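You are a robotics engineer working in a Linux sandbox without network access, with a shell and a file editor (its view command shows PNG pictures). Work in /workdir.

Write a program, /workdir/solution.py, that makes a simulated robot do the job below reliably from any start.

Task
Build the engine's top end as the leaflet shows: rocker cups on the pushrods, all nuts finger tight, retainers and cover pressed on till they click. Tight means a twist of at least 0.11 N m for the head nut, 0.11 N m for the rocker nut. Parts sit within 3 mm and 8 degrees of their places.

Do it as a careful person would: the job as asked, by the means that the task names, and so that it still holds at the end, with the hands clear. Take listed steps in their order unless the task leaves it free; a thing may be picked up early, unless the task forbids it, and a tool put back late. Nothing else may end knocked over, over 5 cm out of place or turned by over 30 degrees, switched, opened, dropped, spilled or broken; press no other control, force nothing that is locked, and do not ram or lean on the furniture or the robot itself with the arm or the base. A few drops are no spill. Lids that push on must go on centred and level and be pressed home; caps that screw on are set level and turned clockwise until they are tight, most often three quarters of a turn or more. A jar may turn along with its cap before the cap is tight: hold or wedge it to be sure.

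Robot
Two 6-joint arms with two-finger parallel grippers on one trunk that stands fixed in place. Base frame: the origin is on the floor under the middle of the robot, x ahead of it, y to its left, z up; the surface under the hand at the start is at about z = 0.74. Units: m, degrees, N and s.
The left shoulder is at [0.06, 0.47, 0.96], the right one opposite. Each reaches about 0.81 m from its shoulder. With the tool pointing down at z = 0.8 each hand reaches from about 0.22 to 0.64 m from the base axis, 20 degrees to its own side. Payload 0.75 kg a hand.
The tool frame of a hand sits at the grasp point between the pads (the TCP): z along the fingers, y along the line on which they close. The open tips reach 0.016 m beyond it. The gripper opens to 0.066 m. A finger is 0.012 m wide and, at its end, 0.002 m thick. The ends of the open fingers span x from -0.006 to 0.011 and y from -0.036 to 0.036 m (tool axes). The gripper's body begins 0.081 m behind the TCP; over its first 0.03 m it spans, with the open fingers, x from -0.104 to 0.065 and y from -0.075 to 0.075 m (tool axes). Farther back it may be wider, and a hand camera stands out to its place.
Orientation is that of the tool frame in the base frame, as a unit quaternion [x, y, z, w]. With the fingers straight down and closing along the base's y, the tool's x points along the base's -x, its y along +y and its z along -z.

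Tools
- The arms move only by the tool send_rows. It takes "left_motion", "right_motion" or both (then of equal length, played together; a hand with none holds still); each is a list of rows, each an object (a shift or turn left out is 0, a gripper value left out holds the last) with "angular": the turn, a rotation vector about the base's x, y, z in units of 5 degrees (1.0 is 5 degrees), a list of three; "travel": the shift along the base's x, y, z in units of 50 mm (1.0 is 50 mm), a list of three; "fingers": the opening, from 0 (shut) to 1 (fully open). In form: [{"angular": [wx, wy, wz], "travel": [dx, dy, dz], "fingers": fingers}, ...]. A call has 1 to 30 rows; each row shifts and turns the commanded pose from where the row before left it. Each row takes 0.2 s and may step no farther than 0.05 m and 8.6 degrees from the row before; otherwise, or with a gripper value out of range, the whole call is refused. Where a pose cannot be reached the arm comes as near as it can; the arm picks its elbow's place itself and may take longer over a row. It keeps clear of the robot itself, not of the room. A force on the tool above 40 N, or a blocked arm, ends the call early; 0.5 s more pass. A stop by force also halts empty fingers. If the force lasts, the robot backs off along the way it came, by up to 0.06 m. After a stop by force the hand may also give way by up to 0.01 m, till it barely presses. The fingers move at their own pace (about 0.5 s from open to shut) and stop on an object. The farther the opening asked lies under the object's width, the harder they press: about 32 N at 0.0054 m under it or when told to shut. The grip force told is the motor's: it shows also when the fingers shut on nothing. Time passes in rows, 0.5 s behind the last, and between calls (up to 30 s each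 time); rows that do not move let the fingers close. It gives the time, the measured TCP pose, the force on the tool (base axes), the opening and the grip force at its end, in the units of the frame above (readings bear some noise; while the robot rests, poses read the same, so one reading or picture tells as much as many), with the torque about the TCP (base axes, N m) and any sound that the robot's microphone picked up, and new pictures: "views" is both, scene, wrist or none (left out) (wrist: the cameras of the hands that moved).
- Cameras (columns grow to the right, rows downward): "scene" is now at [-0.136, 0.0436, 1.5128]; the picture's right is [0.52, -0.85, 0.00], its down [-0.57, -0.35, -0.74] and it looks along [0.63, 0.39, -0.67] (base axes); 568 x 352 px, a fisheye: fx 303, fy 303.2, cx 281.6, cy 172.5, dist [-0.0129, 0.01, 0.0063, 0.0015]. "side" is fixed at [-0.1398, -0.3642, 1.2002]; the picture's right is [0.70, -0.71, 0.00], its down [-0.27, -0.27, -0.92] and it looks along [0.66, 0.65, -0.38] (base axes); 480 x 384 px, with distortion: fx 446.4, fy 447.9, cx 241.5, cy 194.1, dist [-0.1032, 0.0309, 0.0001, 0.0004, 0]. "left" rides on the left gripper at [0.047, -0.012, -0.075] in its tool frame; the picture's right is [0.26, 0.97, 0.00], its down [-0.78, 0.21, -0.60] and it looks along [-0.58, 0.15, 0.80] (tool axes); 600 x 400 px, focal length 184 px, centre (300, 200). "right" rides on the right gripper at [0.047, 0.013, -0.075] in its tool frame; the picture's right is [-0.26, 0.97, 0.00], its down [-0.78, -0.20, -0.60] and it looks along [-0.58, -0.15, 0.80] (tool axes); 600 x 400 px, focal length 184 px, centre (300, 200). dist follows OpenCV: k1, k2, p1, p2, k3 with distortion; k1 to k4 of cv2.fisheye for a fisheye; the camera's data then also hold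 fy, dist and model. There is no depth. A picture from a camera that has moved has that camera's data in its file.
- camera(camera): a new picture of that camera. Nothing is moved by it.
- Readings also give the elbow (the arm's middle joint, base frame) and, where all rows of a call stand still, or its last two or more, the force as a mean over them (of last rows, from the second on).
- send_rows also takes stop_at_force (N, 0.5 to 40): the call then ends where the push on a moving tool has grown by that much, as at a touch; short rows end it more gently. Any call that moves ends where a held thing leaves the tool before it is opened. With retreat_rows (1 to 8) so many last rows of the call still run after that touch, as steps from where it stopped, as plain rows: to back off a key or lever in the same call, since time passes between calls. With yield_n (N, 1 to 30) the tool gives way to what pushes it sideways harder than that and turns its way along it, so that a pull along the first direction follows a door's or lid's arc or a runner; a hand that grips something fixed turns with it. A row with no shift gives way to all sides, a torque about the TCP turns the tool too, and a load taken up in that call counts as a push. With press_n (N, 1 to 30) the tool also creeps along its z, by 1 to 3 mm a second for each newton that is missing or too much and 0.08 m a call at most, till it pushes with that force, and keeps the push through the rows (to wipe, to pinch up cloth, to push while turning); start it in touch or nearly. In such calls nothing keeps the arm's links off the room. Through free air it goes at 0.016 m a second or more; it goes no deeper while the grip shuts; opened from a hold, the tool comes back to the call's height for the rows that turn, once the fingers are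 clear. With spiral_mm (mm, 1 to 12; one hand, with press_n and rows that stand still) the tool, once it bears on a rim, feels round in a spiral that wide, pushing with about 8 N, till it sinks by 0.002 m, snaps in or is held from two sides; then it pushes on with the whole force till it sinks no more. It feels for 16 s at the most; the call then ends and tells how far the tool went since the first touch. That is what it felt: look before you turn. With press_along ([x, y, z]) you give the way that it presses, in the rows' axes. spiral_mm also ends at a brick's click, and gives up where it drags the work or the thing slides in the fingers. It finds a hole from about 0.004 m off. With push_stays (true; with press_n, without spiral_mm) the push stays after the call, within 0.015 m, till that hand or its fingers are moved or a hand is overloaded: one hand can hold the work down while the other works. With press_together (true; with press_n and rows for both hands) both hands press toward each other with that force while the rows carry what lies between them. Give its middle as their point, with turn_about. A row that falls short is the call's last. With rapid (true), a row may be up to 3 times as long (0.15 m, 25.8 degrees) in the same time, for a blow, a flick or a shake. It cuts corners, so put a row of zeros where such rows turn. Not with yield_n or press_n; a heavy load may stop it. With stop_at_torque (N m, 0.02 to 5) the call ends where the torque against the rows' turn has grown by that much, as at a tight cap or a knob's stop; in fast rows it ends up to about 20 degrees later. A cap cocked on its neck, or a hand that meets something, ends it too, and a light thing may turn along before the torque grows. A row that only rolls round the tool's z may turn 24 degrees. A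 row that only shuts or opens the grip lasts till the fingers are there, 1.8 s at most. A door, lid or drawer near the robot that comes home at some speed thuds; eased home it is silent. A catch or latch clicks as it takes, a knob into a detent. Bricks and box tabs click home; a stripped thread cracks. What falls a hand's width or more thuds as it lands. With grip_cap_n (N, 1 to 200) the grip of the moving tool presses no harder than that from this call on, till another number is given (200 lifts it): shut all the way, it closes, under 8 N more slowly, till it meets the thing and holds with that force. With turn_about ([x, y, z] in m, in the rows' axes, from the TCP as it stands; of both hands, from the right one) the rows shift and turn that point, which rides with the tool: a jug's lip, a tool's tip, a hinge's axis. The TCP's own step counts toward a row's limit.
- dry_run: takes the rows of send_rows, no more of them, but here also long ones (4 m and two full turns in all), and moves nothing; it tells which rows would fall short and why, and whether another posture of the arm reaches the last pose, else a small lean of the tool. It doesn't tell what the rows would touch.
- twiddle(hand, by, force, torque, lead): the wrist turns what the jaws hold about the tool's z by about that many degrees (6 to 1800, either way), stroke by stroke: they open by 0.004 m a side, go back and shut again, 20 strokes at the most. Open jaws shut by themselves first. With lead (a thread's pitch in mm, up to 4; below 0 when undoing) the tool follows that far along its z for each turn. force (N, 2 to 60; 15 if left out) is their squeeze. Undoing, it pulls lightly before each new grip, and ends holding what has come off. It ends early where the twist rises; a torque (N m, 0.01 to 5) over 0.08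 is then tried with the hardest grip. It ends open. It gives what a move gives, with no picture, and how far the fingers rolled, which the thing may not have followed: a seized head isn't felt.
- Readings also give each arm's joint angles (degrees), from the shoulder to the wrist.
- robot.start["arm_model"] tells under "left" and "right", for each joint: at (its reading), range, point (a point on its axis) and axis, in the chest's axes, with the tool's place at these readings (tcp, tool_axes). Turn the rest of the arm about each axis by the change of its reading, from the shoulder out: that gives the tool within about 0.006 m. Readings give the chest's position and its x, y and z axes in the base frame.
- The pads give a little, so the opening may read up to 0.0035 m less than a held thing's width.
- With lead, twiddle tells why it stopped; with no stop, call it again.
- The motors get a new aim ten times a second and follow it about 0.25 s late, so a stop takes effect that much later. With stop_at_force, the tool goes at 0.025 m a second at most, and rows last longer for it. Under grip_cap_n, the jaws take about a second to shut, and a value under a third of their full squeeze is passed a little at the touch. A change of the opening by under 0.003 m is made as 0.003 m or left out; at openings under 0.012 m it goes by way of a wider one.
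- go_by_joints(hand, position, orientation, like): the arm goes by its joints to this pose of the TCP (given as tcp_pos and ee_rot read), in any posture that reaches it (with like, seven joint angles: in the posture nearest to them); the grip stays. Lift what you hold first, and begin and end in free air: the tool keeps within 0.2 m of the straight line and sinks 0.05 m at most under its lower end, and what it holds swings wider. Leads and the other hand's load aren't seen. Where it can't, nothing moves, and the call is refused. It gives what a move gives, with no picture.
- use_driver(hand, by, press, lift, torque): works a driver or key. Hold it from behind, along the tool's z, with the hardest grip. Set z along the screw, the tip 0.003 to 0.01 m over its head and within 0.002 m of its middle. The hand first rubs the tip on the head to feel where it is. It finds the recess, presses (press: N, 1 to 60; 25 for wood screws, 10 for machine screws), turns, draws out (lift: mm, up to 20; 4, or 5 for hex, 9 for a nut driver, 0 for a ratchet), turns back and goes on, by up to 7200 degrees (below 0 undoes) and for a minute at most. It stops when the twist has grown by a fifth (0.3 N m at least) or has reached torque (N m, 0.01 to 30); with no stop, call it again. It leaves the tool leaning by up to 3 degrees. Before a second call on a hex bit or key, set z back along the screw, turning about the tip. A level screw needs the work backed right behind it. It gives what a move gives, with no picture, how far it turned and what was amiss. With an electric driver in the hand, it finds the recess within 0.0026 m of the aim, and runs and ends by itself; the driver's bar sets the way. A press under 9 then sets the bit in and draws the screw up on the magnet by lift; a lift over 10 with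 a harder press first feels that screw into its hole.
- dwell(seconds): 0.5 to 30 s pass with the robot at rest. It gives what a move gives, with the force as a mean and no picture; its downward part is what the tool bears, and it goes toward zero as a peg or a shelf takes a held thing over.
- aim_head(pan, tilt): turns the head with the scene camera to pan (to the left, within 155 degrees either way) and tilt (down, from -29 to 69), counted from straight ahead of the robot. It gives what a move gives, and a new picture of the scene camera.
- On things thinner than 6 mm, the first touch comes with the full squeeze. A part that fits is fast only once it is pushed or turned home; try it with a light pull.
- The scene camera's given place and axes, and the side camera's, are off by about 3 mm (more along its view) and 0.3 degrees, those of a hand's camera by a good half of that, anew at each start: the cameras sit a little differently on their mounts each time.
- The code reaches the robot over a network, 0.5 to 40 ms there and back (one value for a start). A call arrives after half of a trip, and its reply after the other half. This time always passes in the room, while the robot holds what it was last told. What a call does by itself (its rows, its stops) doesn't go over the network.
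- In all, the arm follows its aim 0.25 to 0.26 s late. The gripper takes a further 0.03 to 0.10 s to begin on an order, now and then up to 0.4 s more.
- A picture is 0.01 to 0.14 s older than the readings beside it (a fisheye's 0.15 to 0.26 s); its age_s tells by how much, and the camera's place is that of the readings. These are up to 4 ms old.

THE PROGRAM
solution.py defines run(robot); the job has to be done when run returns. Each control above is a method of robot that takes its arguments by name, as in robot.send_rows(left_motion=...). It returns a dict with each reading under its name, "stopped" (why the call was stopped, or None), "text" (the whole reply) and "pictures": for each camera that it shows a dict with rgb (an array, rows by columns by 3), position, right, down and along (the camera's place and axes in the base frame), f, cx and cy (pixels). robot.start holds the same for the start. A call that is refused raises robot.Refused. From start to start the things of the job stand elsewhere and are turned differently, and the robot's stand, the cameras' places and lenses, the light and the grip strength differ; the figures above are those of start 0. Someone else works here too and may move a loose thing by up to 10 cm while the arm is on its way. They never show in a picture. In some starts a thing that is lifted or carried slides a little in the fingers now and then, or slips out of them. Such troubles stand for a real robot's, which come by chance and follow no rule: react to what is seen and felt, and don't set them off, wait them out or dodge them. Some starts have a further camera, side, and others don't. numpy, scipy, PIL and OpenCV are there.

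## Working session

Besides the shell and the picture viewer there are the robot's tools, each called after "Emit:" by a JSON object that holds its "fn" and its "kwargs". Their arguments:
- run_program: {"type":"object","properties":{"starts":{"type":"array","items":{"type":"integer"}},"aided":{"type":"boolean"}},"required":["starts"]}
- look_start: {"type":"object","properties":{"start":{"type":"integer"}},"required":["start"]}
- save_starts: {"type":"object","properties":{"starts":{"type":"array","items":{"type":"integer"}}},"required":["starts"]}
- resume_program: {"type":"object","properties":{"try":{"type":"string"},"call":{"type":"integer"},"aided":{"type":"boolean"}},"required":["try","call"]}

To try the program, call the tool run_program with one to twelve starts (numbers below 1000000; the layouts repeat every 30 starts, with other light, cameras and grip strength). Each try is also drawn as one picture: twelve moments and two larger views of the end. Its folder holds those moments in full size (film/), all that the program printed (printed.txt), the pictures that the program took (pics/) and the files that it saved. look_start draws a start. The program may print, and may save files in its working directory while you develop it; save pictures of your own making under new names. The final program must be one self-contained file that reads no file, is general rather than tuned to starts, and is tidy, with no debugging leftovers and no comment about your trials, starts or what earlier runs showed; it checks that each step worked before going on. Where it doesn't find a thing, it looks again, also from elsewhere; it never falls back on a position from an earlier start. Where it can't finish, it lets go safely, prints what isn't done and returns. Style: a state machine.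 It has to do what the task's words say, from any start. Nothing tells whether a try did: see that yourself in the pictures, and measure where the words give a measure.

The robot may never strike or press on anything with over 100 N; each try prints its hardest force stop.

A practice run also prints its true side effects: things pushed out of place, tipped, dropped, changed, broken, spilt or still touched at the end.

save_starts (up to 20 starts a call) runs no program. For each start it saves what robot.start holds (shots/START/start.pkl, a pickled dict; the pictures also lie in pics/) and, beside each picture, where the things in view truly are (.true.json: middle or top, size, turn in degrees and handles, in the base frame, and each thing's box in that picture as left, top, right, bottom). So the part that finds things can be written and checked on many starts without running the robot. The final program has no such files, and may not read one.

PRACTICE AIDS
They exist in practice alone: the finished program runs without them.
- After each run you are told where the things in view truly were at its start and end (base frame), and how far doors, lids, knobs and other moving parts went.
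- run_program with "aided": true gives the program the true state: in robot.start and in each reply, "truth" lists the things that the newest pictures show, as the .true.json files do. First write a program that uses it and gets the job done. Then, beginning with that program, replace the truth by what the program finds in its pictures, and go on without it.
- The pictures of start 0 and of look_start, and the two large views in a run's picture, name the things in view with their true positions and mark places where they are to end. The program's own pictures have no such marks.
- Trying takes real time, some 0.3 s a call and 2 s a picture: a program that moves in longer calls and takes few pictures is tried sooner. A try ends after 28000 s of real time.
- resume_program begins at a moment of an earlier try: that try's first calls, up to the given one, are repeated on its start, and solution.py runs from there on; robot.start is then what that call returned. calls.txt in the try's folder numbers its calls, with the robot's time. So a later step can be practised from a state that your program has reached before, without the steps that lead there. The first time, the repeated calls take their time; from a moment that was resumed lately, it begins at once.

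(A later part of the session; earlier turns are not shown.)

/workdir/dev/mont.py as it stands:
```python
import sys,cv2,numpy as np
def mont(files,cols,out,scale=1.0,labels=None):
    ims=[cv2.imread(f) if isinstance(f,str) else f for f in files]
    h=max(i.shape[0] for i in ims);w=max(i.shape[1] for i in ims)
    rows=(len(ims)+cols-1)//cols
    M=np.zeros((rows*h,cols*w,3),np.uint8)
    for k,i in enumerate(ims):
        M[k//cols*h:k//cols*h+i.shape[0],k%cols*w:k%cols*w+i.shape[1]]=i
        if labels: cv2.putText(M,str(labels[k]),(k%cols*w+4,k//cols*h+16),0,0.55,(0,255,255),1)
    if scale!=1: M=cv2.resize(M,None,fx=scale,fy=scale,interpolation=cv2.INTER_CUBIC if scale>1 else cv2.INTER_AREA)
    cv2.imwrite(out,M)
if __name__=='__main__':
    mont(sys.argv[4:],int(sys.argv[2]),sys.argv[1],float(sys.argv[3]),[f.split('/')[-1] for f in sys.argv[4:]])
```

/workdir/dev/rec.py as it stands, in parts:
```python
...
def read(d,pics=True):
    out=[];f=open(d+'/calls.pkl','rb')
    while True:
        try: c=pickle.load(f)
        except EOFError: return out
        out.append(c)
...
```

```bash
cd /workdir; ls runs | tail -12; cat dev/lg.py dev/tr.py dev/ov.py dev/rec.py; ls runs/025_start1 | grep -v ov_ | head -80
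```

```text
018_start0
019_start0
020_start0
021_start0
022_start0
023_start0
024_start1
024_start2
025_start1
025_start12
025_start3
025_start7
"""lg.py run [a b]: the log, shortened"""
import sys,glob,re
d=glob.glob('/workdir/runs/'+sys.argv[1])[0];a,b=(int(sys.argv[2]),int(sys.argv[3])) if len(sys.argv)>3 else (0,10**6);n=0
brief='-b' in sys.argv
for l in open(d+'/log.txt'):
    m=re.match(r'\s*(==|>>)?\s*(\d+) ',l)
    if m: n=int(m[2])
    if not a<=n<=b: continue
    if brief and re.match(r'  \d',l): continue
    l=re.sub(r' (tray|cover|gasket):0\.[4-9]\d','',l) if 'held' in l or 'OFF' in l else l
    l=re.sub(r'\[ +','[',l);l=re.sub(r' +\]',']',l);l=re.sub(r'  +',' ',l);l=re.sub(r'(\d)\.( |\])',r'\1\2',l).replace('0.','.').replace(' left ',' L').replace(' tries ',' T').replace('; the commanded pose is now the measured one','').replace('the twist at the wrist rose to the torque asked for','TIGHT')
    l=re.sub(r' cpu \d+','',l);l=re.sub(r'(err \[[^\]]*\]) \[[^\]]*\]',r'\1',l) if '-r' not in sys.argv else l
    print(l.rstrip()[:200])
"""tr.py run name a b: the truth of a thing per call"""
import sys,glob
from rec import *
d=glob.glob('/workdir/runs/'+sys.argv[1])[0];c=read(d);base=0
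if c[1][0]=='resumed': base=int(c[1][2].split('ck_')[1][:4])-1
for i,(n,k,r) in enumerate(c):
    i+=base
    if int(sys.argv[3])<=i<=int(sys.argv[4]) and isinstance(r,dict) and r.get('truth'):
        print(i,[{a:b for a,b in t.items() if a not in('box','name','boxes')} if len(sys.argv)>5 else (t['centre'],t.get('yaw')) for t in r['truth'] if sys.argv[2] in t['name']])
"""ov.py run 'n n n' [box x0,y0,x1,y1] [scale] [cols] [raw]"""
import sys,pickle,cv2,numpy as np,glob
from mont import mont
d=glob.glob('/workdir/runs/'+sys.argv[1]+'*')[0];ns=sys.argv[2].split()
have=sorted(int(f[-8:-4]) for f in glob.glob(d+'/ov_*.pkl'))
N=[]
for n in ns:
    if '-' in n: a,b=map(int,n.split('-'));N+=[h for h in have if a<=h<=b]
    elif int(n) in have: N.append(int(n))
box=np.array([int(x) for x in (sys.argv[3] if len(sys.argv)>3 and sys.argv[3]!='all' else '0,0,600,400').split(',')]);s=float(sys.argv[4]) if len(sys.argv)>4 else 1;cols=int(sys.argv[5]) if len(sys.argv)>5 else 3
ims=[]
for n in N:
    uv,names,png=pickle.load(open(d+'/ov_%04d.pkl'%n,'rb'));im=cv2.imdecode(png,1)
    im=(255*(im/255.)**.8).astype(np.uint8)
    c=cv2.resize(im[box[1]:box[3],box[0]:box[2]],None,fx=s,fy=s,interpolation=cv2.INTER_CUBIC)
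    if len(sys.argv)<=6:
      for k,U in enumerate(uv):
        for u in U: cv2.circle(c,tuple((((np.clip(u,-999,999)-box[:2]+.5)*s-.5)*8).astype(int)),5 if s<2 else 8,[(0,0,255),(0,255,0),(255,255,0),(255,0,255),(0,255,255)][k%5],-1,cv2.LINE_AA,3)
    ims.append(cv2.rotate(c,cv2.ROTATE_180))
mont(ims,cols,'/workdir/tmp/m.png',1,N)
"""Development only: records calls, so that a try can be gone through again offline."""
import pickle,os,time,traceback,glob,json,cv2,numpy as np
class Rec:
    def __init__(s,robot):
        s._r=robot;s.start=robot.start;s.Refused=robot.Refused;s.n=0;s._f=open('calls.pkl','wb');s._put('start',{},robot.start)
    def _put(s,name,kw,r):
        if isinstance(r,dict):
            r=dict(r);r['pictures']={k:{**p,'rgb':cv2.imencode('.png',np.asarray(p['rgb']),[cv2.IMWRITE_PNG_COMPRESSION,1])[1]} for k,p in (r.get('pictures') or {}).items()}
        pickle.dump((name,kw,r),s._f);s._f.flush()
    def __getattr__(s,name):
        def call(**kw):
            s.n+=1
            try: r=getattr(s._r,name)(**kw)
            except s.Refused as e: s._put(name,kw,str(e));raise
            s._put(name,kw,r);s.last=r;return r
        return call
def read(d,pics=True):
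    out=[];f=open(d+'/calls.pkl','rb')
    while True:
        try: c=pickle.load(f)
        except EOFError: return out
        out.append(c)
def unpack(r):
    return {**r,'pictures':{k:{**p,'rgb':cv2.imdecode(p['rgb'],1)} for k,p in r['pictures'].items()}}
class End(BaseException): pass
class Play:
    class Refused(Exception): pass
    def __init__(s,d,upto=10**9): s.c=read(d);s.start=unpack(s.c[0][2]);s.n=0;s.upto=upto
    def __getattr__(s,name):
        def call(**kw):
            s.n+=1
            if s.n>=len(s.c) or s.n>s.upto: raise End
            nm,k,r=s.c[s.n]
            if nm!=name: print('DIVERGED',s.n,nm,name);raise End
            if isinstance(r,str): raise s.Refused(r)
            s.last=unpack(r);return s.last
        return call
calls.pkl
calls.txt
ck_0011_43.30.pkl
ck_0017_57.20.pkl
ck_0018_63.50.pkl
ck_0031_93.10.pkl
ck_0038_109.80.pkl
ck_0039_114.00.pkl
ck_0048_129.10.pkl
ck_0054_146.30.pkl
ck_0055_151.40.pkl
ck_0064_168.20.pkl
ck_0069_184.40.pkl
ck_0071_194.40.pkl
ck_0083_217.40.pkl
ck_0088_230.70.pkl
ck_0089_236.80.pkl
ck_0092_242.60.pkl
ck_0109_437.30.pkl
ck_0112_444.50.pkl
ck_0116_471.10.pkl
ck_0121_484.90.pkl
ck_0122_489.80.pkl
ck_0126_497.00.pkl
ck_0142_759.20.pkl
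ck_0148_772.30.pkl
ck_0149_776.40.pkl
ck_0153_783.50.pkl
ck_0181_1012.20.pkl
ck_0184_1023.20.pkl
ck_0189_1053.80.pkl
ck_0192_1064.30.pkl
ck_0197_1088.40.pkl
ck_0200_1099.40.pkl
ck_0205_1129.70.pkl
ck_0209_1143.70.pkl
ck_0214_1169.10.pkl
ck_0218_1180.40.pkl
ck_0222_1214.00.pkl
ck_0228_1229.70.pkl
ck_0230_1237.70.pkl
ck_0236_1247.80.pkl
ck_0258_1580.30.pkl
ck_0261_1589.00.pkl
ck_0265_1609.10.pkl
ck_0268_1620.10.pkl
ck_0272_1641.30.pkl
ck_0276_1653.40.pkl
ck_0281_1683.20.pkl
ck_0284_1693.10.pkl
ck_0289_1716.20.pkl
ck_0292_1726.20.pkl
ck_0297_1748.70.pkl
ck_0300_1759.00.pkl
film
film.png
log.txt
pics
printed.txt
solution.py
```

```bash
cd /workdir; python3 dev/lg.py 025_start1 0 400 | cut -c1-260 | grep -v "stops so far" | head -330
```

```text
== 0 survey L0 T0
 >> 1 right joints allow a turn about the tool's z of: [16.0, -19.0]
 6 t26 travel err [.9 -0 .8] F[-4 1 -2] gap 66.0/0N
 8 t30 travel err [1.1 .5 -2.4] F[0 -1 2] gap 66.0/0N block:.80 tray:.65 head:.90
 9 t34 travel err [1.4 2.7 1.5] F[-2 4 -1] gap 66.0/0N tray:.74
 10 t40 travel err [-.4 -.3 -.2] F[5 -2 -1] gap 66.0/0N block:.77 gasket:.90 cover:.69 head:.71
 11 t43 travel err [1.3 -.2 -.3] F[-3 0 0] gap 66.0/0N block:.81 tray:.59 gasket:.96 cover:.81 head:.72
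== 11 next L19 T0
== 11 approach dowel L19 T0
 12 t48 travel err [.7 -1.8 1.8] F[-4 4 1] gap 22.0/0N tray:.68 dowel:.48
 grip yaw -36 tilt 20 rake 0 [38 59 42 -1 59 3] [571 64.7 751.1] [0 -.1 -116.2]
== 12 grasp dowel L19 T0
 13 t50 line err [-2.1 1.1 -3.9] F[-6 4 1] gap 22.0/0N tray:.67 dowel:.65
 14 t52 line err [1.6 -.7 2.8] F[0 0 -2] gap 22.0/0N tray:.62 dowel:.52
 15 t54 line err [-.1 1.1 -.3] F[-2 3 1] gap 22.0/0N tray:.68 dowel:.56
 16 t55 fingers F[-5 4 2] gap 8.4/33N
== 16 lift dowel L19 T0
 SLIP [.1 0 1.6] [-.3 -5.5 .1] [-2.5 .2 2.1]
 17 t57 line err [-1.2 1.1 1.7] F[1 -1 -3] gap 8.4/33N dowel:.89 held [4.1 .2 29.2] 14
== 17 carry dowel L19 T0
 18 t64 travel err [-.9 -0 1.6] F[0 0 2] gap 8.4/33N block:.71 head:.69 dowel:.71 held [4 .2 29.3] 14 OFF [.1 -.9 31.3] [.1 .3 1.2]
== 18 insert dowel L19 T0
 SLIP [-2.4 0 -1] [-.3 1.9 -0] [3.1 .2 -2.3]
 19 t66 line err [0 -.8 -0] F[0 0 2] gap 8.4/33N block:.67 head:.72 dowel:.68 held [7.1 .5 26.9] 25 OFF [.5 -3.8 12.5] [-11.3 1.4 1.1]
 SLIP [.4 0 -.1] [-.2 -4.2 0] [-1.6 .1 .4]
 20 t68 line err [.9 -1 1.3] F[3 0 -1] gap 8.4/33N block:.72 head:.64 dowel:.63 held [5.5 .6 27.3] 21 OFF [1 2.3 12.7] [4.7 -.4 1.3]
 21 t69 line err [-3 .7 -1.8] F[-4 0 0] gap 8.4/33N block:.70 head:.70 dowel:.51 held [5.5 .6 27.2] 21 OFF [-.6 -3.2 9.2] [-.5 -.1 10]
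 22 t71 line err [-1.6 .3 -1.5] F[-1 1 1] gap 8.4/33N block:.68 head:.69 dowel:.54 held [5.5 .6 27.2] 21 OFF [-.3 -1.7 9.5] [-.2 -.1 1.2]
 SLIP [-.5 0 -.5] [0 8.5 -0] [3.5 0 -1.6]
 23 t72 line err [.9 -.9 1.2] F[2 -1 -2] gap 8.4/33N block:.66 head:.68 dowel:.70 held [9.2 .6 25.5] 30 OFF [.9 -3.1 12.5] [-8.6 .5 1.2]
 24 t74 line err [2.5 -.1 4.5] F[0 1 2] gap 8.4/32N block:.69 head:.64 held [9.2 .6 25.5] 30 OFF [.1 2.5 9] [.4 -.1 1.3]
 25 t76 line err [4.2 -.9 6.7] F[-2 2 11] gap 8.4/33N block:.72 head:.64 dowel:.49 held [9.2 .6 25.3] 30 OFF [1 4.3 8.7] [.7 -.4 10]
 >> 26 the Ltool went since the first touch: [-.0051, .0023, -.0085] | stopped in row 10 (left hand): it sank and bears again, or is held from two sides
 28 t87 look F[-2 -1 -1] gap 8.4/33N block:.67 head:.64 held [9.2 .6 25.3] 30 OFF [-.7 -1.3 .4] [.1 -1 9.3]
 29 t89 line err [-1.2 .9 1.6] F[-9 2 9] gap 8.4/33N block:.67 head:.65 held [9.2 .6 25.3] 30 OFF [-.9 -1.2 .2] [.2 0 9.9]
== 29 release dowel L19 T0
 30 t91 fingers F[0 0 0] gap 18.4/0N
 31 t93 line err [-1.5 .4 -.5] F[0 1 -4] gap 18.4/0N block:.73 tray:.39 head:.64 dowel:.63 OFF [-.6 -.9 .5] [-0 .3 9.9]
== 31 check dowel L19 T0
== 31 next dowel L18 T0
== 31 approach dowel L18 T0
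 32 t100 travel err [-.7 .1 .8] F[-3 2 0] gap 21.6/0N tray:.68 dowel:.57
 grip yaw -48 tilt 24 rake 0 [41 59 43 3 55 -8] [550 19.6 751.2] [0 -.1 -116.3]
== 32 grasp dowel L18 T0
 33 t102 line err [-.5 -.1 -.5] F[1 0 1] gap 21.6/0N tray:.71 dowel:.66
 34 t104 line err [-1.4 1.1 -3.1] F[-5 4 1] gap 21.6/0N tray:.62 dowel:.57
 35 t105 line err [.7 -.6 4.4] F[3 -2 -1] gap 21.6/0N tray:.67 dowel:.66
 36 t106 line err [-.9 1.1 -2.8] F[-5 5 1] gap 21.6/0N tray:.62 dowel:.56
 37 t107 fingers F[-5 4 2] gap 8.4/34N
== 37 lift dowel L18 T0
 SLIP [-.7 -0 -.8] [-.1 -1.8 0] [-1.5 0 -.6]
 38 t110 line err [-.3 .9 -.5] F[0 0 -2] gap 8.4/33N dowel:.74 held [5.1 0 24.3] 22
== 38 carry dowel L18 T0
 39 t114 travel err [2 -0 1.5] F[3 -2 -1] gap 8.4/33N block:.67 head:.62 dowel:.61 held [5.2 0 24.2] 22 OFF [.2 2.1 31.5] [-.4 -.2 20]
== 39 insert dowel L18 T0
 SLIP [-1.7 0 2.6] [-.1 7.8 0] [1.5 .1 1.6]
 40 t117 line err [.6 -.4 -1.4] F[1 1 2] gap 8.4/33N block:.70 head:.62 dowel:.78 held [6.9 .1 26] 31 OFF [.3 -.4 7.3] [-8.9 2 2.1]
 41 t118 line err [.5 -.9 .6] F[3 -2 -1] gap 8.4/32N block:.69 head:.60 held [6.9 .1 26] 31 OFF [.9 .6 11.5] [-.1 -.4 19.9]
 42 t120 line err [-.1 -1.2 .6] F[2 -1 -2] gap 8.4/33N block:.69 head:.60 held [6.9 .1 26] 31 OFF [1.3 -.1 11.6] [-0 -.4 19.8]
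 43 t121 line err [-1.5 -.2 -1.4] F[0 -1 1] gap 8.4/33N block:.67 head:.59 held [6.9 .1 26] 31 OFF [.2 -1.5 9.7] [-.2 -.3 19.9]
 44 t122 line err [-.7 .2 -0] F[-1 0 -3] gap 8.4/33N block:.68 head:.61 held [6.9 .1 26] 31 OFF [-.1 -.7 11] [-.1 -.4 19.9]
 45 t124 line err [-.2 -.2 -.3] F[-3 1 1] gap 8.4/33N block:.66 head:.58 held [6.9 .1 26] 31 OFF [.2 -.3 2.7] [-.2 .4 2.1]
 46 t126 line err [-.1 -.3 2] F[-8 2 13] gap 8.4/33N block:.62 head:.60 held [6.9 .1 25.9] 31 OFF [.3 -0 .5] [.2 .2 19.9]
== 46 release dowel L18 T0
 47 t127 fingers F[0 -1 1] gap 19.6/0N
 48 t129 line err [.1 .4 -.1] F[0 0 -2] gap 19.6/0N block:.69 head:.63 dowel:.63 OFF [.2 .2 .9] [-.3 .6 19.9]
== 48 check dowel L18 T0
== 48 next dowel L17 T0
== 48 approach gasket L17 T0
 50 t139 travel err [-1.6 1.3 -.5] F[0 0 1] gap 48.4/0N block:.68 tray:.45 gasket:.88 head:.90
 grip yaw 0 tilt 0 rake 0 [-20 18 121 -0 41 -106] [358.7 585.9 754.6] [0 .1 -86.5]
== 50 grasp gasket L17 T0
 51 t141 line err [.6 -.3 -1.5] F[-3 -2 1] gap 48.4/0N block:.79 tray:.42 gasket:.84 head:.87
 52 t142 line err [-.2 -.7 -0] F[1 0 1] gap 48.4/0N block:.83 tray:.43 gasket:.84 head:.85
 53 t144 fingers F[-1 -1 4] gap 38.4/13N
== 53 lift gasket L17 T0
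 54 t146 line err [-.6 -.5 -.1] F[0 0 -3] gap 38.4/14N block:.72 head:.88 held [3.9 -32.3 11.3] 1
== 54 carry gasket L17 T0
 55 t151 travel err [-.5 1.3 -3.2] F[-4 1 -1] gap 38.4/13N block:.60 held [3.9 -32.3 11.3] 1 OFF [-1.3 -.4 6.3] [-.6 .1 .1]
== 55 insert gasket L17 T0
 56 t154 line err [.2 -.3 .2] F[0 0 0] gap 38.4/14N block:.69 held [3.9 -32.3 11.3] 1 OFF [.3 .2 44.5] [-.1 -.1 -0]
 57 t156 line err [-.2 -.5 .9] F[0 0 0] gap 38.4/13N block:.60 held [3.9 -32.3 11.3] 1 OFF [.4 -.2 37.4] [-0 -.1 -0]
 58 t158 line err [-.3 -.4 .9] F[1 -1 -1] gap 38.4/13N block:.44 held [3.9 -32.4 11.3] 1 OFF [.4 -.3 26.2] [.1 -.2 0]
 59 t160 line err [-0 .2 1.4] F[1 0 1] gap 38.4/13N block:.48 held [3.9 -32.4 11.3] 1 OFF [-.3 .1 16.3] [.3 -.2 -0]
 60 t162 line err [.5 .3 .9] F[1 -1 1] gap 38.4/14N block:.49 held [3.9 -32.4 11.3] 1 OFF [-.3 .4 9] [.2 -.1 -0]
 61 t164 line err [-.1 .4 .8] F[-2 0 -1] gap 38.4/14N block:.48 held [3.9 -32.4 11.3] 1 OFF [-.4 -.1 6.9] [-.1 -0 -0]
 62 t165 line err [-.3 .4 .4] F[-5 1 2] gap 38.4/13N block:.52 held [3.9 -32.4 11.3] 1 OFF [-.5 -.3 5] [-.3 0 -.1]
== 62 release gasket L17 T0
 63 t166 fingers F[-4 2 0] gap 48.8/0N
 64 t168 line err [-.4 0 1] F[0 0 -2] gap 48.8/0N block:.61 OFF [.7 -.4 .5] [-.3 -.1 -.1]
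== 64 check gasket L17 T0
== 64 next gasket L16 T0
== 64 approach head L16 T0
 65 t174 travel err [-1 -1.6 1.7] F[0 1 1] gap 65.6/0N block:.70 cover:.78 head:.76
 grip yaw 90 tilt 24 rake 0 [-12 17 107 16 35 -34] [531.5 535.8 74.1] [-.1 -0 -101.1]
== 65 grasp head L16 T0
 66 t176 line err [-.1 .2 -.1] F[1 0 1] gap 65.6/0N block:.76 cover:.79 head:.68
 67 t180 line err [0 -.4 -.3] F[1 -1 2] gap 65.6/0N cover:.75 head:.62
 68 t182 fingers F[1 0 6] gap 55.6/33N
== 68 lift head L16 T0
 69 t184 line err [-1.8 -.2 -1.6] F[0 0 -12] gap 55.6/33N head:.60 held [19.4 -0 52] 24
== 69 carry head L16 T0
 70 t191 travel err [.8 -.6 -1.1] F[1 0 -9] gap 55.6/33N block:.72 head:.60 held [19.4 0 52.1] 24
 71 t194 travel err [-1.3 -.5 -2.2] F[4 -3 -9] gap 55.6/33N head:.60 held [19.5 0 52.1] 24 OFF [.6 -1.7 59] [-.6 -.2 -0]
== 71 insert head L16 T0
 72 t197 line err [-.3 -1.7 -.5] F[1 -1 -8] gap 55.6/33N head:.61 held [19.5 0 52.1] 24 OFF [1.7 -.3 41.7] [-.1 -.1 -.3]
 73 t198 line err [-1.1 .2 .2] F[4 -2 -11] gap 55.6/32N head:.61 held [19.5 0 52.1] 24 OFF [-.3 -1.2 42.4] [-.1 0 -.1]
 74 t200 line err [.3 .2 -.6] F[-4 2 -9] gap 55.6/33N head:.59 held [19.5 0 52.1] 24 OFF [-.3 .1 41.7] [-.3 .2 .2]
 75 t202 line err [.8 -.2 .4] F[0 -1 -7] gap 55.6/34N head:.61 held [19.5 0 52.1] 24 OFF [.4 .6 34.1] [-.1 -.3 .1]
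 76 t204 line err [-.1 .1 .8] F[0 0 -8] gap 55.6/33N head:.61 held [19.5 0 52.1] 24 OFF [-.1 -.1 22.9] [-0 -0 -.1]
 77 t206 line err [.5 -.2 .5] F[0 0 -8] gap 55.6/33N head:.60 held [19.5 0 52.1] 24 OFF [.2 .5 13.5] [-0 -0 -.2]
 78 t208 line err [-.1 -.1 1.1] F[0 0 -8] gap 55.6/33N block:.47 head:.63 held [19.5 0 52.1] 24 OFF [.1 -.1 6.7] [-0 -.1 -.1]
 79 t210 line err [-.1 0 .9] F[-1 1 -8] gap 55.6/34N block:.35 head:.61 held [19.5 0 52.1] 24 OFF [0 -.3 5] [-.2 -.1 -.1]
 80 t212 line err [.8 -0 2.3] F[0 0 -3] gap 55.6/33N block:.40 head:.59 held [19.5 0 52.1] 24 OFF [-0 1 -.8] [.3 -0 -.1]
== 80 release head L16 T0
 82 t214 fingers F[0 -1 0] gap 64.8/0N
 83 t217 line err [-1.7 .5 .6] F[0 0 -2] gap 64.8/0N head:.69 OFF [0 .5 -1] [-.3 .1 -0]
== 83 check head L16 T0
== 83 next head L15 T0
== 83 approach head nut L15 T0
 84 t223 travel err [-1.2 .1 -.2] F[1 0 2] gap 24.8/0N block:.79 tray:.76 headnut:.71
 grip yaw 60 tilt 0 rake 0 [42 35 86 0 59 -13] [412.1 143 751.9] [0 -.2 -116.1]
== 84 grasp head nut L15 T0
 85 t225 line err [.2 1.3 .3] F[-1 2 1] gap 24.8/0N block:.72 tray:.77 headnut:.76
 86 t227 line err [-.6 -.4 -.1] F[0 0 1] gap 24.8/0N block:.67 tray:.70 headnut:.64
 87 t228 fingers F[-2 2 4] gap 12.0/33N
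== 87 lift head nut L15 T0
 88 t231 line err [-.5 .6 .3] F[0 0 -1] gap 12.0/33N block:.70 headnut:.61 held [-.3 0 21.9] 1
== 88 carry head nut L15 T0
 SLIP [-.8 .1 2.7] [.1 1.8 -.1] [-.2 .1 2.7]
 89 t237 travel err [-1.6 -1.2 -.1] F[0 0 1] gap 12.0/33N block:.70 head:.75 headnut:.81 held [-.5 .1 24.8] 1 OFF [1.6 -1.6 28] [-1.9 .6 20]
== 89 start_nut head nut L15 T0
 90 t239 line err [.5 .3 .3] F[1 0 2] gap 12.0/33N block:.78 head:.71 headnut:.72 held [-.6 .1 24.9] 1 OFF [-.1 .6 11.4] [-.1 -.1 2.4]
 91 t241 line err [.4 -.1 1.5] F[2 0 -1] gap 12.0/33N block:.76 head:.72 headnut:.76 held [-.6 .1 24.9] 1 OFF [.2 .4 12.5] [.1 -.2 2.4]
 92 t243 line err [0 .1 1.4] F[-3 1 9] gap 12.0/33N block:.78 head:.75 headnut:.73 held [-.5 .1 24.8] 1 OFF [-0 -.1 6.6] [-.3 0 2.4]
== 92 screw head nut L15 T0
 >> 93 fingers rolled: 90.0 | strokes: 7
 95 t302 look F[1 0 -1] gap 21.2/0N block:.80 head:.77 headnut:.77 OFF [.1 -.1 3.6] [0 -.1 -37.5]
 96 t303 line err [-.7 1.1 -1.1] F[-3 1 -1] gap 21.2/0N block:.83 head:.83 headnut:.74 OFF [.1 -.1 3.7] [0 -.1 -37.1]
 >> 97 fingers rolled: 90.0 | strokes: 7
 99 t362 look F[1 -1 -1] gap 21.2/0N block:.78 head:.78 headnut:.77 OFF [.1 -.1 .5] [-0 -.1 -33.9]
 100 t364 line err [-.5 .4 -.3] F[-1 0 -1] gap 21.2/0N block:.79 head:.73 headnut:.75 OFF [.1 -.1 .5] [0 -.1 -34.1]
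 >> 101 fingers rolled: 388.0 | strokes: 5 | stopped: it turns too hard, or the strokes slip, at about .19 N m
 103 t413 look F[1 0 0] gap 2.8/0N head:.69 headnut:.61 OFF [-.1 .2 -.3] [-.3 -0 12.9]
 104 t415 line err [-.1 -.7 -.5] F[0 0 -2] gap 2.8/0N head:.70 headnut:.64 OFF [-.2 .3 -.2] [-.4 0 12.8]
 >> 105 fingers rolled: 81.0 | strokes: 2 | stopped: the grip shut on nothing
 107 t435 fingers F[0 0 -1] gap 22.0/0N
 108 t435 look F[0 0 -1] gap 22.0/0N block:.71 head:.64 headnut:.67 OFF [-.2 -.1 -.8] [.1 -.2 12.6]
 109 t437 line err [-.5 .7 -1.6] F[-1 0 -2] gap 22.0/0N block:.80 head:.70 headnut:.58 OFF [-.3 -.2 -.9] [.2 -.2 12.7]
== 109 check head nut L15 T0
== 109 approach head nut L15 T1
 110 t440 travel err [-.7 .7 -1] F[-3 1 0] gap 24.8/0N block:.75 head:.75 headnut:.78 OFF [-.2 -.2 -.8] [.2 -.3 12.1]
 grip yaw 60 tilt 0 rake 0 [12 6 110 1 64 -5] [412.6 39.5 853.9] [-.2 -.6 -78.2]
== 110 grasp head nut L15 T1
 111 t442 line err [1.6 -.5 .8] F[2 0 1] gap 24.8/0N block:.77 head:.75 headnut:.74 OFF [-.2 -.3 -.7] [.2 -.3 11.6]
 112 t444 line err [1 -.4 -.4] F[1 0 1] gap 24.8/0N block:.79 head:.69 headnut:.66 OFF [-.2 -.3 -.7] [.2 -.3 11.5]
== 112 screw head nut L15 T1
 >> 113 fingers rolled: 101.0 | strokes: 3 | stopped: TIGHT
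 115 t469 look F[-1 0 -2] gap 41.2/0N block:.70 head:.69 headnut:.61 OFF [-.1 -0 -1.7] [0 -.1 -1]
 116 t471 line err [-.8 -.1 -.8] F[1 0 -2] gap 41.2/0N block:.75 head:.73 headnut:.74 OFF [-.1 -.1 -1.6] [0 -.1 -.2]
== 116 check head nut L15 T1
== 116 next head nut L14 T1
== 116 approach head nut L14 T0
 117 t477 travel err [-.1 -1 1.2] F[1 0 2] gap 25.2/0N block:.67 tray:.75 headnut:.74
 grip yaw 60 tilt 0 rake 0 [49 38 80 0 62 -7] [386.1 91.3 752] [-0 -.2 -116.2]
== 117 grasp head nut L14 T0
 118 t479 line err [-1.2 -.4 -.1] F[0 0 2] gap 25.2/0N tray:.76 headnut:.70
 119 t482 line err [.1 -.2 -.4] F[0 0 1] gap 25.2/0N tray:.75 headnut:.65
 120 t483 fingers F[0 0 6] gap 12.0/34N
== 120 lift head nut L14 T0
 SLIP [.2 .4 .4] [.5 -1.6 -.3] [-.3 .2 .4]
 121 t485 line err [-.4 1.2 -1.2] F[-1 1 -2] gap 12.0/33N headnut:.61 held [-.5 .2 21.6] 2
== 121 carry head nut L14 T0
 SLIP [-.3 -.2 2.1] [-.4 .8 -.2] [-0 -.1 2.1]
 122 t490 travel err [.5 .1 -1.1] F[5 -3 -1] gap 12.0/33N block:.43 head:.69 headnut:.57 held [-.6 .2 23.7] 1 OFF [0 .7 27.7] [-.4 1.1 10]
== 122 start_nut head nut L14 T0
 123 t492 line err [.3 -.9 -2.4] F[1 -1 0] gap 12.0/33N head:.67 headnut:.57 held [-.4 .2 23.5] 1 OFF [1 .1 8.9] [-.3 0 1.5]
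 124 t494 line err [-.6 .4 -1.9] F[2 0 -1] gap 12.0/33N head:.66 headnut:.59 held [-.3 .2 23.4] 1 OFF [-.4 -.7 9.4] [-.5 .1 1.6]
 125 t495 line err [.5 -.1 1.4] F[0 0 -2] gap 12.0/33N head:.68 headnut:.54 held [-.4 .2 23.4] 1 OFF [.1 .5 12.5] [-.4 .1 1.7]
 126 t497 line err [-0 -.1 1.4] F[1 0 3] gap 12.0/33N head:.66 headnut:.63 held [-.4 .2 23.5] 1 OFF [.1 -0 6.6] [-.1 -.1 1.6]
== 126 screw head nut L14 T0
 >> 127 fingers rolled: 87.0 | strokes: 6
 129 t559 look F[4 -1 0] gap 4.4/0N block:.55 head:.65 headnut:.45 OFF [0 0 3.6] [0 0 0]
 130 t561 line err [.5 .3 1] F[5 -1 0] gap 4.4/0N block:.53 head:.67 headnut:.66 OFF [.1 .1 3.3] [-.1 .1 -19.9]
 >> 131 fingers rolled: 90.0 | strokes: 5
 133 t626 look F[2 -1 -1] gap 21.2/0N block:.56 head:.68 headnut:.60 OFF [.1 .1 -.6] [-.2 .1 -17]
 >> 134 fingers rolled: 489.0 | strokes: 4
 136 t693 look F[2 -1 1] gap 62.0/0N head:.68 headnut:.77 OFF [.1 -.1 -.4] [-0 .2 5.8]
 137 t695 line err [-2.1 1.9 -1.3] F[-4 2 1] gap 62.0/0N head:.66 headnut:.78 OFF [.2 -.1 -.5] [-.1 .3 5.6]
 138 t696 line err [-.5 1.2 -.9] F[-3 1 0] gap 62.0/0N head:.68 headnut:.79 OFF [.2 -.2 -.6] [-.1 .4 5.6]
 >> 139 fingers rolled: 239.0 | strokes: 4 | stopped: TIGHT
 141 t757 look F[1 0 1] gap 65.6/0N head:.57 headnut:.67 OFF [-0 -.1 -.1] [.1 -0 -2.3]
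 142 t759 line err [-1.7 .8 -.9] F[0 0 -2] gap 65.6/0N head:.69 headnut:.70 OFF [0 -.1 -.1] [.1 -0 -2.2]
== 142 check head nut L14 T0
== 142 next head nut L13 T0
== 142 approach head nut L13 T0
 143 t764 travel err [-.2 1.7 .9] F[-2 3 1] gap 25.6/0N tray:.72 headnut:.70
 grip yaw 60 tilt 0 rake 0 [54 43 71 0 67 -2] [359.9 39.4 751.9] [0 -.2 -116.2]
== 143 grasp head nut L13 T0
 144 t766 line err [-2 1.7 -.9] F[-1 0 1] gap 25.6/0N tray:.69 headnut:.70
 145 t767 line err [-.4 -.3 -0] F[-1 0 0] gap 25.6/0N tray:.71 headnut:.66
 146 t769 line err [.7 -.3 .3] F[0 -1 1] gap 25.6/0N tray:.66 headnut:.62
 147 t770 fingers F[-1 1 6] gap 12.0/33N
== 147 lift head nut L13 T0
 148 t772 line err [.5 .4 .6] F[-1 -1 -3] gap 12.0/33N headnut:.56 held [.1 0 22.5] 1
== 148 carry head nut L13 T0
 149 t776 travel err [.7 -.1 -.5] F[3 -2 -1] gap 12.0/33N block:.74 head:.66 headnut:.48 held [.2 .1 22.6] 1 OFF [.2 .3 3.4] [0 .3 -.3]
== 149 start_nut head nut L13 T0
 150 t779 line err [1 -.9 -1] F[0 -1 1] gap 12.0/33N block:.68 head:.65 headnut:.53 held [.3 .1 22.6] 1 OFF [.7 .9 1.1] [-0 .4 -.4]
 151 t780 line err [.7 .3 -.2] F[4 -2 0] gap 12.0/33N block:.70 head:.67 headnut:.61 held [.3 .2 22.6] 1 OFF [-.4 .7 1.9] [-0 .3 -.5]
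 152 t782 line err [.2 .1 -.1] F[3 -2 -2] gap 12.0/33N block:.71 head:.64 headnut:.57 held [.4 .2 22.6] 1 OFF [-.2 .2 11] [0 .4 -.5]
 153 t784 line err [-.4 -.2 1.9] F[-1 2 14] gap 12.0/33N block:.72 head:.66 headnut:.62 held [.4 .2 22.6] 1 OFF [.2 -.4 7.1] [0 .2 -.5]
== 153 screw head nut L13 T0
 >> 154 fingers rolled: 90.0 | strokes: 7
 156 t842 look F[2 0 0] gap 2.4/0N block:.68 head:.67 headnut:.67 OFF [.1 -.1 3.2] [.1 0 3.2]
 157 t843 line err [-.1 -.3 1.3] F[4 -2 0] gap 2.4/0N block:.70 head:.65 headnut:.71 OFF [.1 -.2 3.6] [.2 0 3.2]
 >> 158 fingers rolled: 90.0 | strokes: 6
 160 t911 look F[2 -1 -1] gap 21.2/0N block:.70 head:.71 headnut:.65 OFF [-0 0 1.3] [-0 0 6.1]
 161 t913 line err [-.5 -.1 -.9] F[-2 1 -1] gap 21.2/0N block:.70 head:.73 headnut:.67 OFF [0 0 1.3] [-0 .1 6]
 >> 162 fingers rolled: 301.0 | strokes: 4 | stopped: it turns too hard, or the strokes slip, at about .18 N m
 164 t940 look F[2 -2 0] gap 2.8/0N block:.92 head:.61 headnut:.65 OFF [.1 -.1 -.7] [.1 .1 -13.9]
 >> 165 fingers rolled: 367.0 | strokes: 4 | stopped: the grip shut on nothing
 167 t986 fingers F[-13 8 9] gap 19.2/0N
 168 t986 look F[-13 8 9] gap 19.2/0N head:.66 OFF [0 0 0] [0 0 0]
 171 t989 line err [-17.5 22.3 -3.6] F[1 1 1] gap 16.0/0N block:.81 head:.65 OFF [0 0 0] [0 0 0]
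 174 t994 line err [-15.1 21.9 -3.6] F[0 -1 0] gap 11.2/0N block:.73 head:.70 OFF [0 0 0] [0 0 0]
 177 t998 fingers F[-9 6 6] gap 2.0/0N
 178 t998 look F[-9 6 6] gap 2.0/0N block:.76 head:.67 OFF [0 0 0] [0 0 0]
 179 t1001 line err [-.8 .3 1.2] F[1 0 -2] gap 22.0/0N block:.83 head:.72 OFF [0 0 0] [0 0 0]
== 179 check head nut L13 T0
 181 t1012 travel err [.6 .6 -.1] F[-3 2 0] gap 22.0/0N block:.69 head:.66 headnut:.64 OFF [.1 -.1 -.5] [.2 .1 -1.1]
== 181 approach head nut L13 T1
 182 t1019 travel err [-.5 -1 .3] F[4 -2 0] gap 24.8/0N block:.75 head:.70 headnut:.76 OFF [.1 -.1 -.5] [.2 .1 -1.5]
 grip yaw 60 tilt 0 rake 0 [27 12 101 1 67 -13] [411.7 282.2 854.4] [.3 -.3 -10.7]
== 182 grasp head nut L13 T1
 183 t1021 line err [-.5 -1 -.4] F[0 -1 2] gap 24.8/0N block:.69 head:.64 headnut:.75 OFF [.1 -.2 -.5] [.2 .1 -1.5]
 184 t1023 line err [0 .3 -.6] F[0 0 1] gap 24.8/0N block:.70 head:.60 headnut:.71 OFF [.2 -.2 -.6] [.2 .2 -1.9]
== 184 screw head nut L13 T1
 187 t1051 fingers F[2 -1 0] gap 22.0/0N
 188 t1051 look F[2 -1 0] gap 22.0/0N block:.65 head:.63 headnut:.72 OFF [-0 -0 -.1] [0 .2 -15.9]
 189 t1054 line err [.5 0 .2] F[0 0 -2] gap 22.0/0N block:.72 head:.68 headnut:.66 OFF [-0 -0 -.1] [0 .3 -15.8]
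== 189 check head nut L13 T1
== 189 approach head nut L13 T2
 190 t1060 travel err [.7 -.1 2.1] F[3 -1 0] gap 25.2/0N block:.77 head:.70 headnut:.78 OFF [0 -.1 -.1] [-0 .3 -15.8]
 grip yaw 60 tilt 0 rake 0 [27 12 101 0 66 -18] [411 282 854.7] [.2 0 -105.9]
== 190 grasp head nut L13 T2
 191 t1062 line err [.3 -1.4 .8] F[0 0 2] gap 25.2/0N block:.72 head:.66 headnut:.76 OFF [.1 -.2 -.2] [-0 .3 -16]
 192 t1064 line err [-.7 -.8 .5] F[-1 0 2] gap 25.2/0N block:.73 head:.63 headnut:.75 OFF [.1 -.2 -.4] [-0 .3 -16]
== 192 screw head nut L13 T2
 195 t1086 fingers F[-1 0 0] gap 21.6/0N
 196 t1086 look F[-1 0 0] gap 21.6/0N block:.59 head:.65 headnut:.71 OFF [-0 -0 -.1] [.1 .2 -16.4]
 197 t1088 line err [-.1 .2 -.7] F[0 -1 -2] gap 21.6/0N block:.68 head:.70 headnut:.64 OFF [0 0 -0] [.1 .2 -16.4]
== 197 check head nut L13 T2
== 197 approach head nut L13 T3
 198 t1095 travel err [-1.2 -.2 .3] F[1 0 -2] gap 24.8/0N block:.76 head:.71 headnut:.79 OFF [.1 -.1 -.1] [.1 .2 -16.5]
 grip yaw 60 tilt 0 rake 0 [27 12 101 0 67 -19] [41.7 282 854.6] [.3 -.1 -106.5]
== 198 grasp head nut L13 T3
 199 t1097 line err [-.5 -.5 .1] F[-1 -1 2] gap 24.8/0N block:.72 head:.65 headnut:.77 OFF [.1 -.1 -.2] [.1 .2 -16.6]
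 200 t1099 line err [-.4 .2 .3] F[0 0 1] gap 24.8/0N block:.73 head:.61 headnut:.74 OFF [.1 -.2 -.4] [.1 .3 -16.7]
== 200 screw head nut L13 T3
 203 t1127 fingers F[2 -1 0] gap 22.4/0N
 204 t1127 look F[2 -1 0] gap 22.4/0N block:.66 head:.63 headnut:.74 OFF [-0 -0 -.2] [0 .2 -19.5]
 205 t1130 line err [-.1 .2 -.7] F[0 0 -1] gap 22.4/0N block:.70 head:.70 headnut:.68 OFF [0 -0 -.2] [0 .3 -19.5]
== 205 check head nut L13 T3
== 205 approach head nut L13 T4
 207 t1139 travel err [1.3 1.7 .8] F[3 -1 0] gap 25.2/0N block:.75 head:.59 headnut:.78 OFF [-0 -0 -0] [0 .2 -19.6]
 grip yaw 120 tilt 0 rake 0 [27 12 101 0 67 38] [411 282.7 854.7] [.3 -.1 -109.7]
== 207 grasp head nut L13 T4
 208 t1141 line err [.4 .2 1.1] F[1 -1 1] gap 25.2/0N block:.74 head:.68 headnut:.79 OFF [0 -.1 -.1] [.1 .2 -19.6]
 209 t1144 line err [.3 .1 .4] F[1 0 2] gap 25.2/0N block:.78 head:.69 headnut:.76 OFF [.1 -.1 -.2] [.1 .2 -19.6]
== 209 screw head nut L13 T4
 212 t1166 fingers F[-10 4 8] gap 2.0/0N
 213 t1166 look F[-10 4 8] gap 2.0/0N head:.68 headnut:.26 OFF [0 0 0] [0 0 0]
 214 t1169 line err [-.1 .2 -0] F[0 0 -2] gap 22.0/0N block:.73 head:.69 headnut:.52 OFF [-0 -.1 -.1] [.1 -0 13.9]
== 214 check head nut L13 T4
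== 214 approach head nut L13 T5
 215 t1175 travel err [.7 -.5 -.3] F[-2 1 0] gap 24.8/0N block:.71 head:.70 headnut:.72 OFF [0 -.2 -.7] [.3 .1 11.1]
 grip yaw 60 tilt 0 rake 0 [27 13 101 0 67 11] [412.2 282.4 853.9] [.3 -.4 -78.8]
== 215 grasp head nut L13 T5
 216 t1177 line err [0 -0 -.2] F[0 0 1] gap 24.8/0N block:.71 head:.68 headnut:.73 OFF [0 -.3 -.6] [.3 0 1.4]
 217 t1179 line err [.1 .1 1.5] F[1 0 0] gap 24.8/0N block:.72 head:.67 headnut:.70 OFF [0 -.3 -.5] [.4 0 9.7]
 218 t1180 line err [.7 .1 .4] F[-3 1 0] gap 24.8/0N block:.70 head:.67 headnut:.72 OFF [0 -.3 -.5] [.4 0 9.6]
== 218 screw head nut L13 T5
 221 t1211 look F[0 1 0] gap 2.8/0N block:.55 head:.62 headnut:.63 OFF [-.1 -.1 .6] [.1 -.1 -21.5]
 222 t1214 line err [-.1 .2 -.7] F[0 0 -3] gap 2.8/0N block:.63 head:.69 headnut:.46 OFF [-.1 -.2 .8] [.2 -0 -21.6]
== 222 check head nut L13 T5
== 222 next head nut L12 T5
== 222 approach head nut L12 T0
 223 t1220 travel err [2 .2 -.8] F[-2 5 1] gap 24.8/0N tray:.69 headnut:.75
 grip yaw 60 tilt 0 rake 0 [59 50 57 0 73 4] [335.1 -12.6 752] [.1 -.3 -116.2]
== 223 grasp head nut L12 T0
 224 t1222 line err [.7 -.2 0] F[1 1 1] gap 24.8/0N tray:.67 headnut:.67
 225 t1225 line err [-1.2 2.8 -3.3] F[-3 4 0] gap 24.8/0N tray:.62 headnut:.64
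 226 t1226 line err [.3 -0 -.2] F[0 0 -2] gap 24.8/0N tray:.61 headnut:.66
 227 t1227 fingers F[0 0 -1] gap 12.0/33N
== 227 lift head nut L12 T0
 228 t1230 line err [.2 -.4 -1.3] F[1 0 -2] gap 12.0/33N headnut:.56 held [-0 0 23] 1
== 228 carry head nut L12 T0
 230 t1238 travel err [.3 2.4 -.6] F[1 0 2] gap 12.0/32N block:.63 head:.71 headnut:.77 held [0 0 23] 1 OFF [-2.6 0 3.3] [-.5 .1 19.3]
== 230 start_nut head nut L12 T0
 231 t1240 line err [.9 .3 .4] F[1 0 2] gap 12.0/33N block:.66 head:.70 headnut:.76 held [0 0 23] 1 OFF [-.4 1 11.5] [-.1 0 19.6]
 232 t1242 line err [-1.6 -.3 -1.2] F[1 -1 -1] gap 12.0/33N block:.65 head:.69 headnut:.79 held [.1 0 23.1] 1 OFF [.2 -1.7 9.9] [-.7 .3 19.8]
 233 t1243 line err [.1 -.8 .3] F[-1 0 -2] gap 12.0/33N block:.58 head:.70 headnut:.75 held [.1 0 23.1] 1 OFF [.7 0 11.4] [-.3 .2 19.8]
 234 t1245 line err [.2 -.7 .5] F[0 0 1] gap 12.0/33N block:.54 head:.70 headnut:.78 held [.1 .1 23.1] 1 OFF [.7 .1 11.6] [-.3 .3 19.8]
 235 t1246 line err [-.6 .2 -.6] F[-1 -1 0] gap 12.0/33N block:.58 head:.69 headnut:.81 held [.1 .1 23.1] 1 OFF [-.4 -.7 1.5] [-.6 .6 19.9]
 236 t1248 line err [.1 -0 2.6] F[-1 1 15] gap 12.0/34N block:.58 head:.68 headnut:.81 held [0 .1 23.2] 1 OFF [-0 .1 7.7] [-.1 .4 19.9]
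== 236 screw head nut L12 T0
 239 t1308 look F[2 0 1] gap 2.4/0N head:.68 headnut:.74 OFF [0 0 4.7] [-0 0 22.9]
 240 t1309 line err [-.6 -.4 -1.6] F[3 0 0] gap 2.4/0N head:.68 headnut:.76 OFF [.1 0 4.5] [-.1 -.1 23.1]
 243 t1374 look F[1 0 -1] gap 65.6/0N block:.59 head:.65 headnut:.54 OFF [.1 0 1] [-.1 .1 -1.5]
 244 t1375 line err [.5 -0 -.2] F[0 1 -1] gap 65.6/0N block:.62 head:.66 headnut:.57 OFF [.1 0 1] [-.1 .1 -1.5]
 247 t1446 look F[1 1 0] gap 4.8/0N block:.61 head:.67 headnut:.57 OFF [0 0 -.8] [-0 .1 18]
 250 t1548 fingers F[2 0 0] gap 22.0/0N
 251 t1548 look F[2 0 0] gap 22.0/0N block:.72 head:.70 headnut:.63 OFF [-0 .1 -1.2] [-.1 -0 2.9]
 252 t1550 line err [-2.9 -1.5 0] F[2 0 -1] gap 22.0/0N block:.66 head:.69 headnut:.69 OFF [-0 .1 -1.3] [-.2 -0 3.2]
 253 t1551 line err [.1 -1.3 0] F[-4 0 0] gap 22.0/0N block:.64 head:.69 headnut:.64 OFF [0 .2 -1.4] [-.2 -0 3.3]
 256 t1578 fingers F[-2 0 -1] gap 22.0/0N
 257 t1578 look F[-2 0 -1] gap 22.0/0N block:.60 head:.67 headnut:.67 OFF [.1 .1 -.9] [-.1 .1 3.3]
 258 t1580 line err [0 -.5 -.6] F[0 0 -1] gap 22.0/0N block:.70 head:.71 headnut:.52 OFF [.1 .1 -.9] [-.2 .1 3.4]
== 258 check head nut L12 T0
== 258 approach head nut L12 T1
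 259 t1585 travel err [.4 -.5 .4] F[-5 0 1] gap 24.8/0N block:.70 head:.69 headnut:.76 OFF [.1 .1 -.7] [-.1 .2 3]
 grip yaw 60 tilt 0 rake 0 [10 21 89 0 71 -16] [498 390 854.1] [.1 0 -86.9]
== 259 grasp head nut L12 T1
 260 t1587 line err [-1.3 -.7 .2] F[1 0 1] gap 24.8/0N block:.75 head:.71 headnut:.75 OFF [.1 .2 -.6] [-.1 .1 2.7]
 261 t1589 line err [-.8 -.9 -.3] F[2 0 1] gap 24.8/0N head:.73 headnut:.69 OFF [.1 .2 -.7] [-.1 .1 2.6]
== 261 screw head nut L12 T1
 264 t1607 look F[2 0 0] gap 2.8/0N block:.67 head:.60 headnut:.62 OFF [-0 0 -1.5] [-.1 0 1]
 265 t1609 line err [-.5 .2 -1.2] F[0 -1 -2] gap 2.8/0N block:.58 head:.67 headnut:.62 OFF [-0 .1 -1.6] [-.1 0 1.2]
== 265 check head nut L12 T1
```

```bash
cd /workdir; sed -i "s/\.replace('0\.','\.')//" dev/lg.py; sed -i "s/    l=re.sub(r' cpu/    l=re.sub(r'(?<![0-9])0\\\\.','.',l);l=re.sub(r' cpu/" dev/lg.py; tail -3 dev/lg.py | cut -c1-200; cd dev; cat > tw.py <<'E'
import sys,glob,re
from rec import *
for a in sys.argv[1:]:
  for d in glob.glob('/workdir/runs/'+a):
    c=read(d);print(d)
    for i,(n,k,r) in enumerate(c):
        if n=='twiddle':
            if isinstance(r,str): print(i,k,r);continue
            p=c[i-1][2]
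            print(i,{a:b for a,b in k.items() if a!='hand'},'dt %.0f'%(r['t']-p['t']),'roll',r.get('fingers rolled'),'str',r.get('strokes'),'gap %.1f'%(r['left_finger_gap']*1000),'dp',((np.array(r['left_tcp_pos'])-p['left_tcp_pos'])*1000).round(1),'q6 %.0f>%.0f'%(p['left_joint angles'][-1],r['left_joint angles'][-1]),'|',r['stopped'],'|',r.get('heard'))
E
python3 tw.py '025_start1' '02[0-4]_*' '01*' | cut -c1-260
```

```text
    l=re.sub(r'\[ +','[',l);l=re.sub(r' +\]',']',l);l=re.sub(r'  +',' ',l);l=re.sub(r'(\d)\.( |\])',r'\1\2',l).replace(' left ',' L').replace(' tries ',' T').replace('; the commanded pose is now the m
    l=re.sub(r'(?<![0-9])0\.','.',l);l=re.sub(r' cpu \d+','',l);l=re.sub(r'(err \[[^\]]*\]) \[[^\]]*\]',r'\1',l) if '-r' not in sys.argv else l
    print(l.rstrip()[:200])
/workdir/runs/025_start1
93 {'by': 900, 'lead': 1.25, 'torque': 0.2} dt 58 roll 900.0 str 7 gap 21.2 dp [-1.1  0.  -2. ] q6 2>4 | None | None
97 {'by': 900, 'lead': 1.25, 'torque': 0.2} dt 58 roll 900.0 str 7 gap 21.2 dp [-1.2 -0.5 -3.3] q6 5>8 | None | None
101 {'by': 900, 'lead': 1.25, 'torque': 0.2} dt 48 roll 388.0 str 5 gap 20.8 dp [-1.3  0.3 -6.9] q6 8>137 | it turns too hard, or the strokes slip, at about 0.19 N m | None
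105 {'by': 900, 'lead': 1.25, 'torque': 0.2} dt 18 roll 81.0 str 2 gap 0.0 dp [-13.2  -6.6  -3. ] q6 137>37 | the grip shut on nothing | None
113 {'by': 900, 'lead': 1.25, 'torque': 0.2} dt 23 roll 101.0 str 3 gap 41.2 dp [-1.2  2.5  1.3] q6 -6>-80 | the twist at the wrist rose to the torque asked for | None
127 {'by': 900, 'lead': 1.25, 'torque': 0.2} dt 61 roll 870.0 str 6 gap 40.4 dp [ 1.3 -0.2  1.7] q6 2>-146 | None | None
131 {'by': 900, 'lead': 1.25, 'torque': 0.2} dt 64 roll 900.0 str 5 gap 21.2 dp [-1.3 -0.7 -5.5] q6 -146>-144 | None | NoneTraceback (most recent call last):
  File "/workdir/dev/tw.py", line 10, in <module>
    print(i,{a:b for a,b in k.items() if a!='hand'},'dt %.0f'%(r['t']-p['t']),'roll',r.get('fingers rolled'),'str',r.get('strokes'),'gap %.1f'%(r['left_finger_gap']*1000),'dp',((np.array(r['left_tcp_pos'])-p['left_tcp_pos'])*1000).round(1),'q6 %.0f>%.0f'%(p['left_joint angles'][-1],r['left_joint angles'][-1]),'|',r['stopped'],'|',r.get('heard'))
                                                                      ~^^^^^
KeyError: 't'
```

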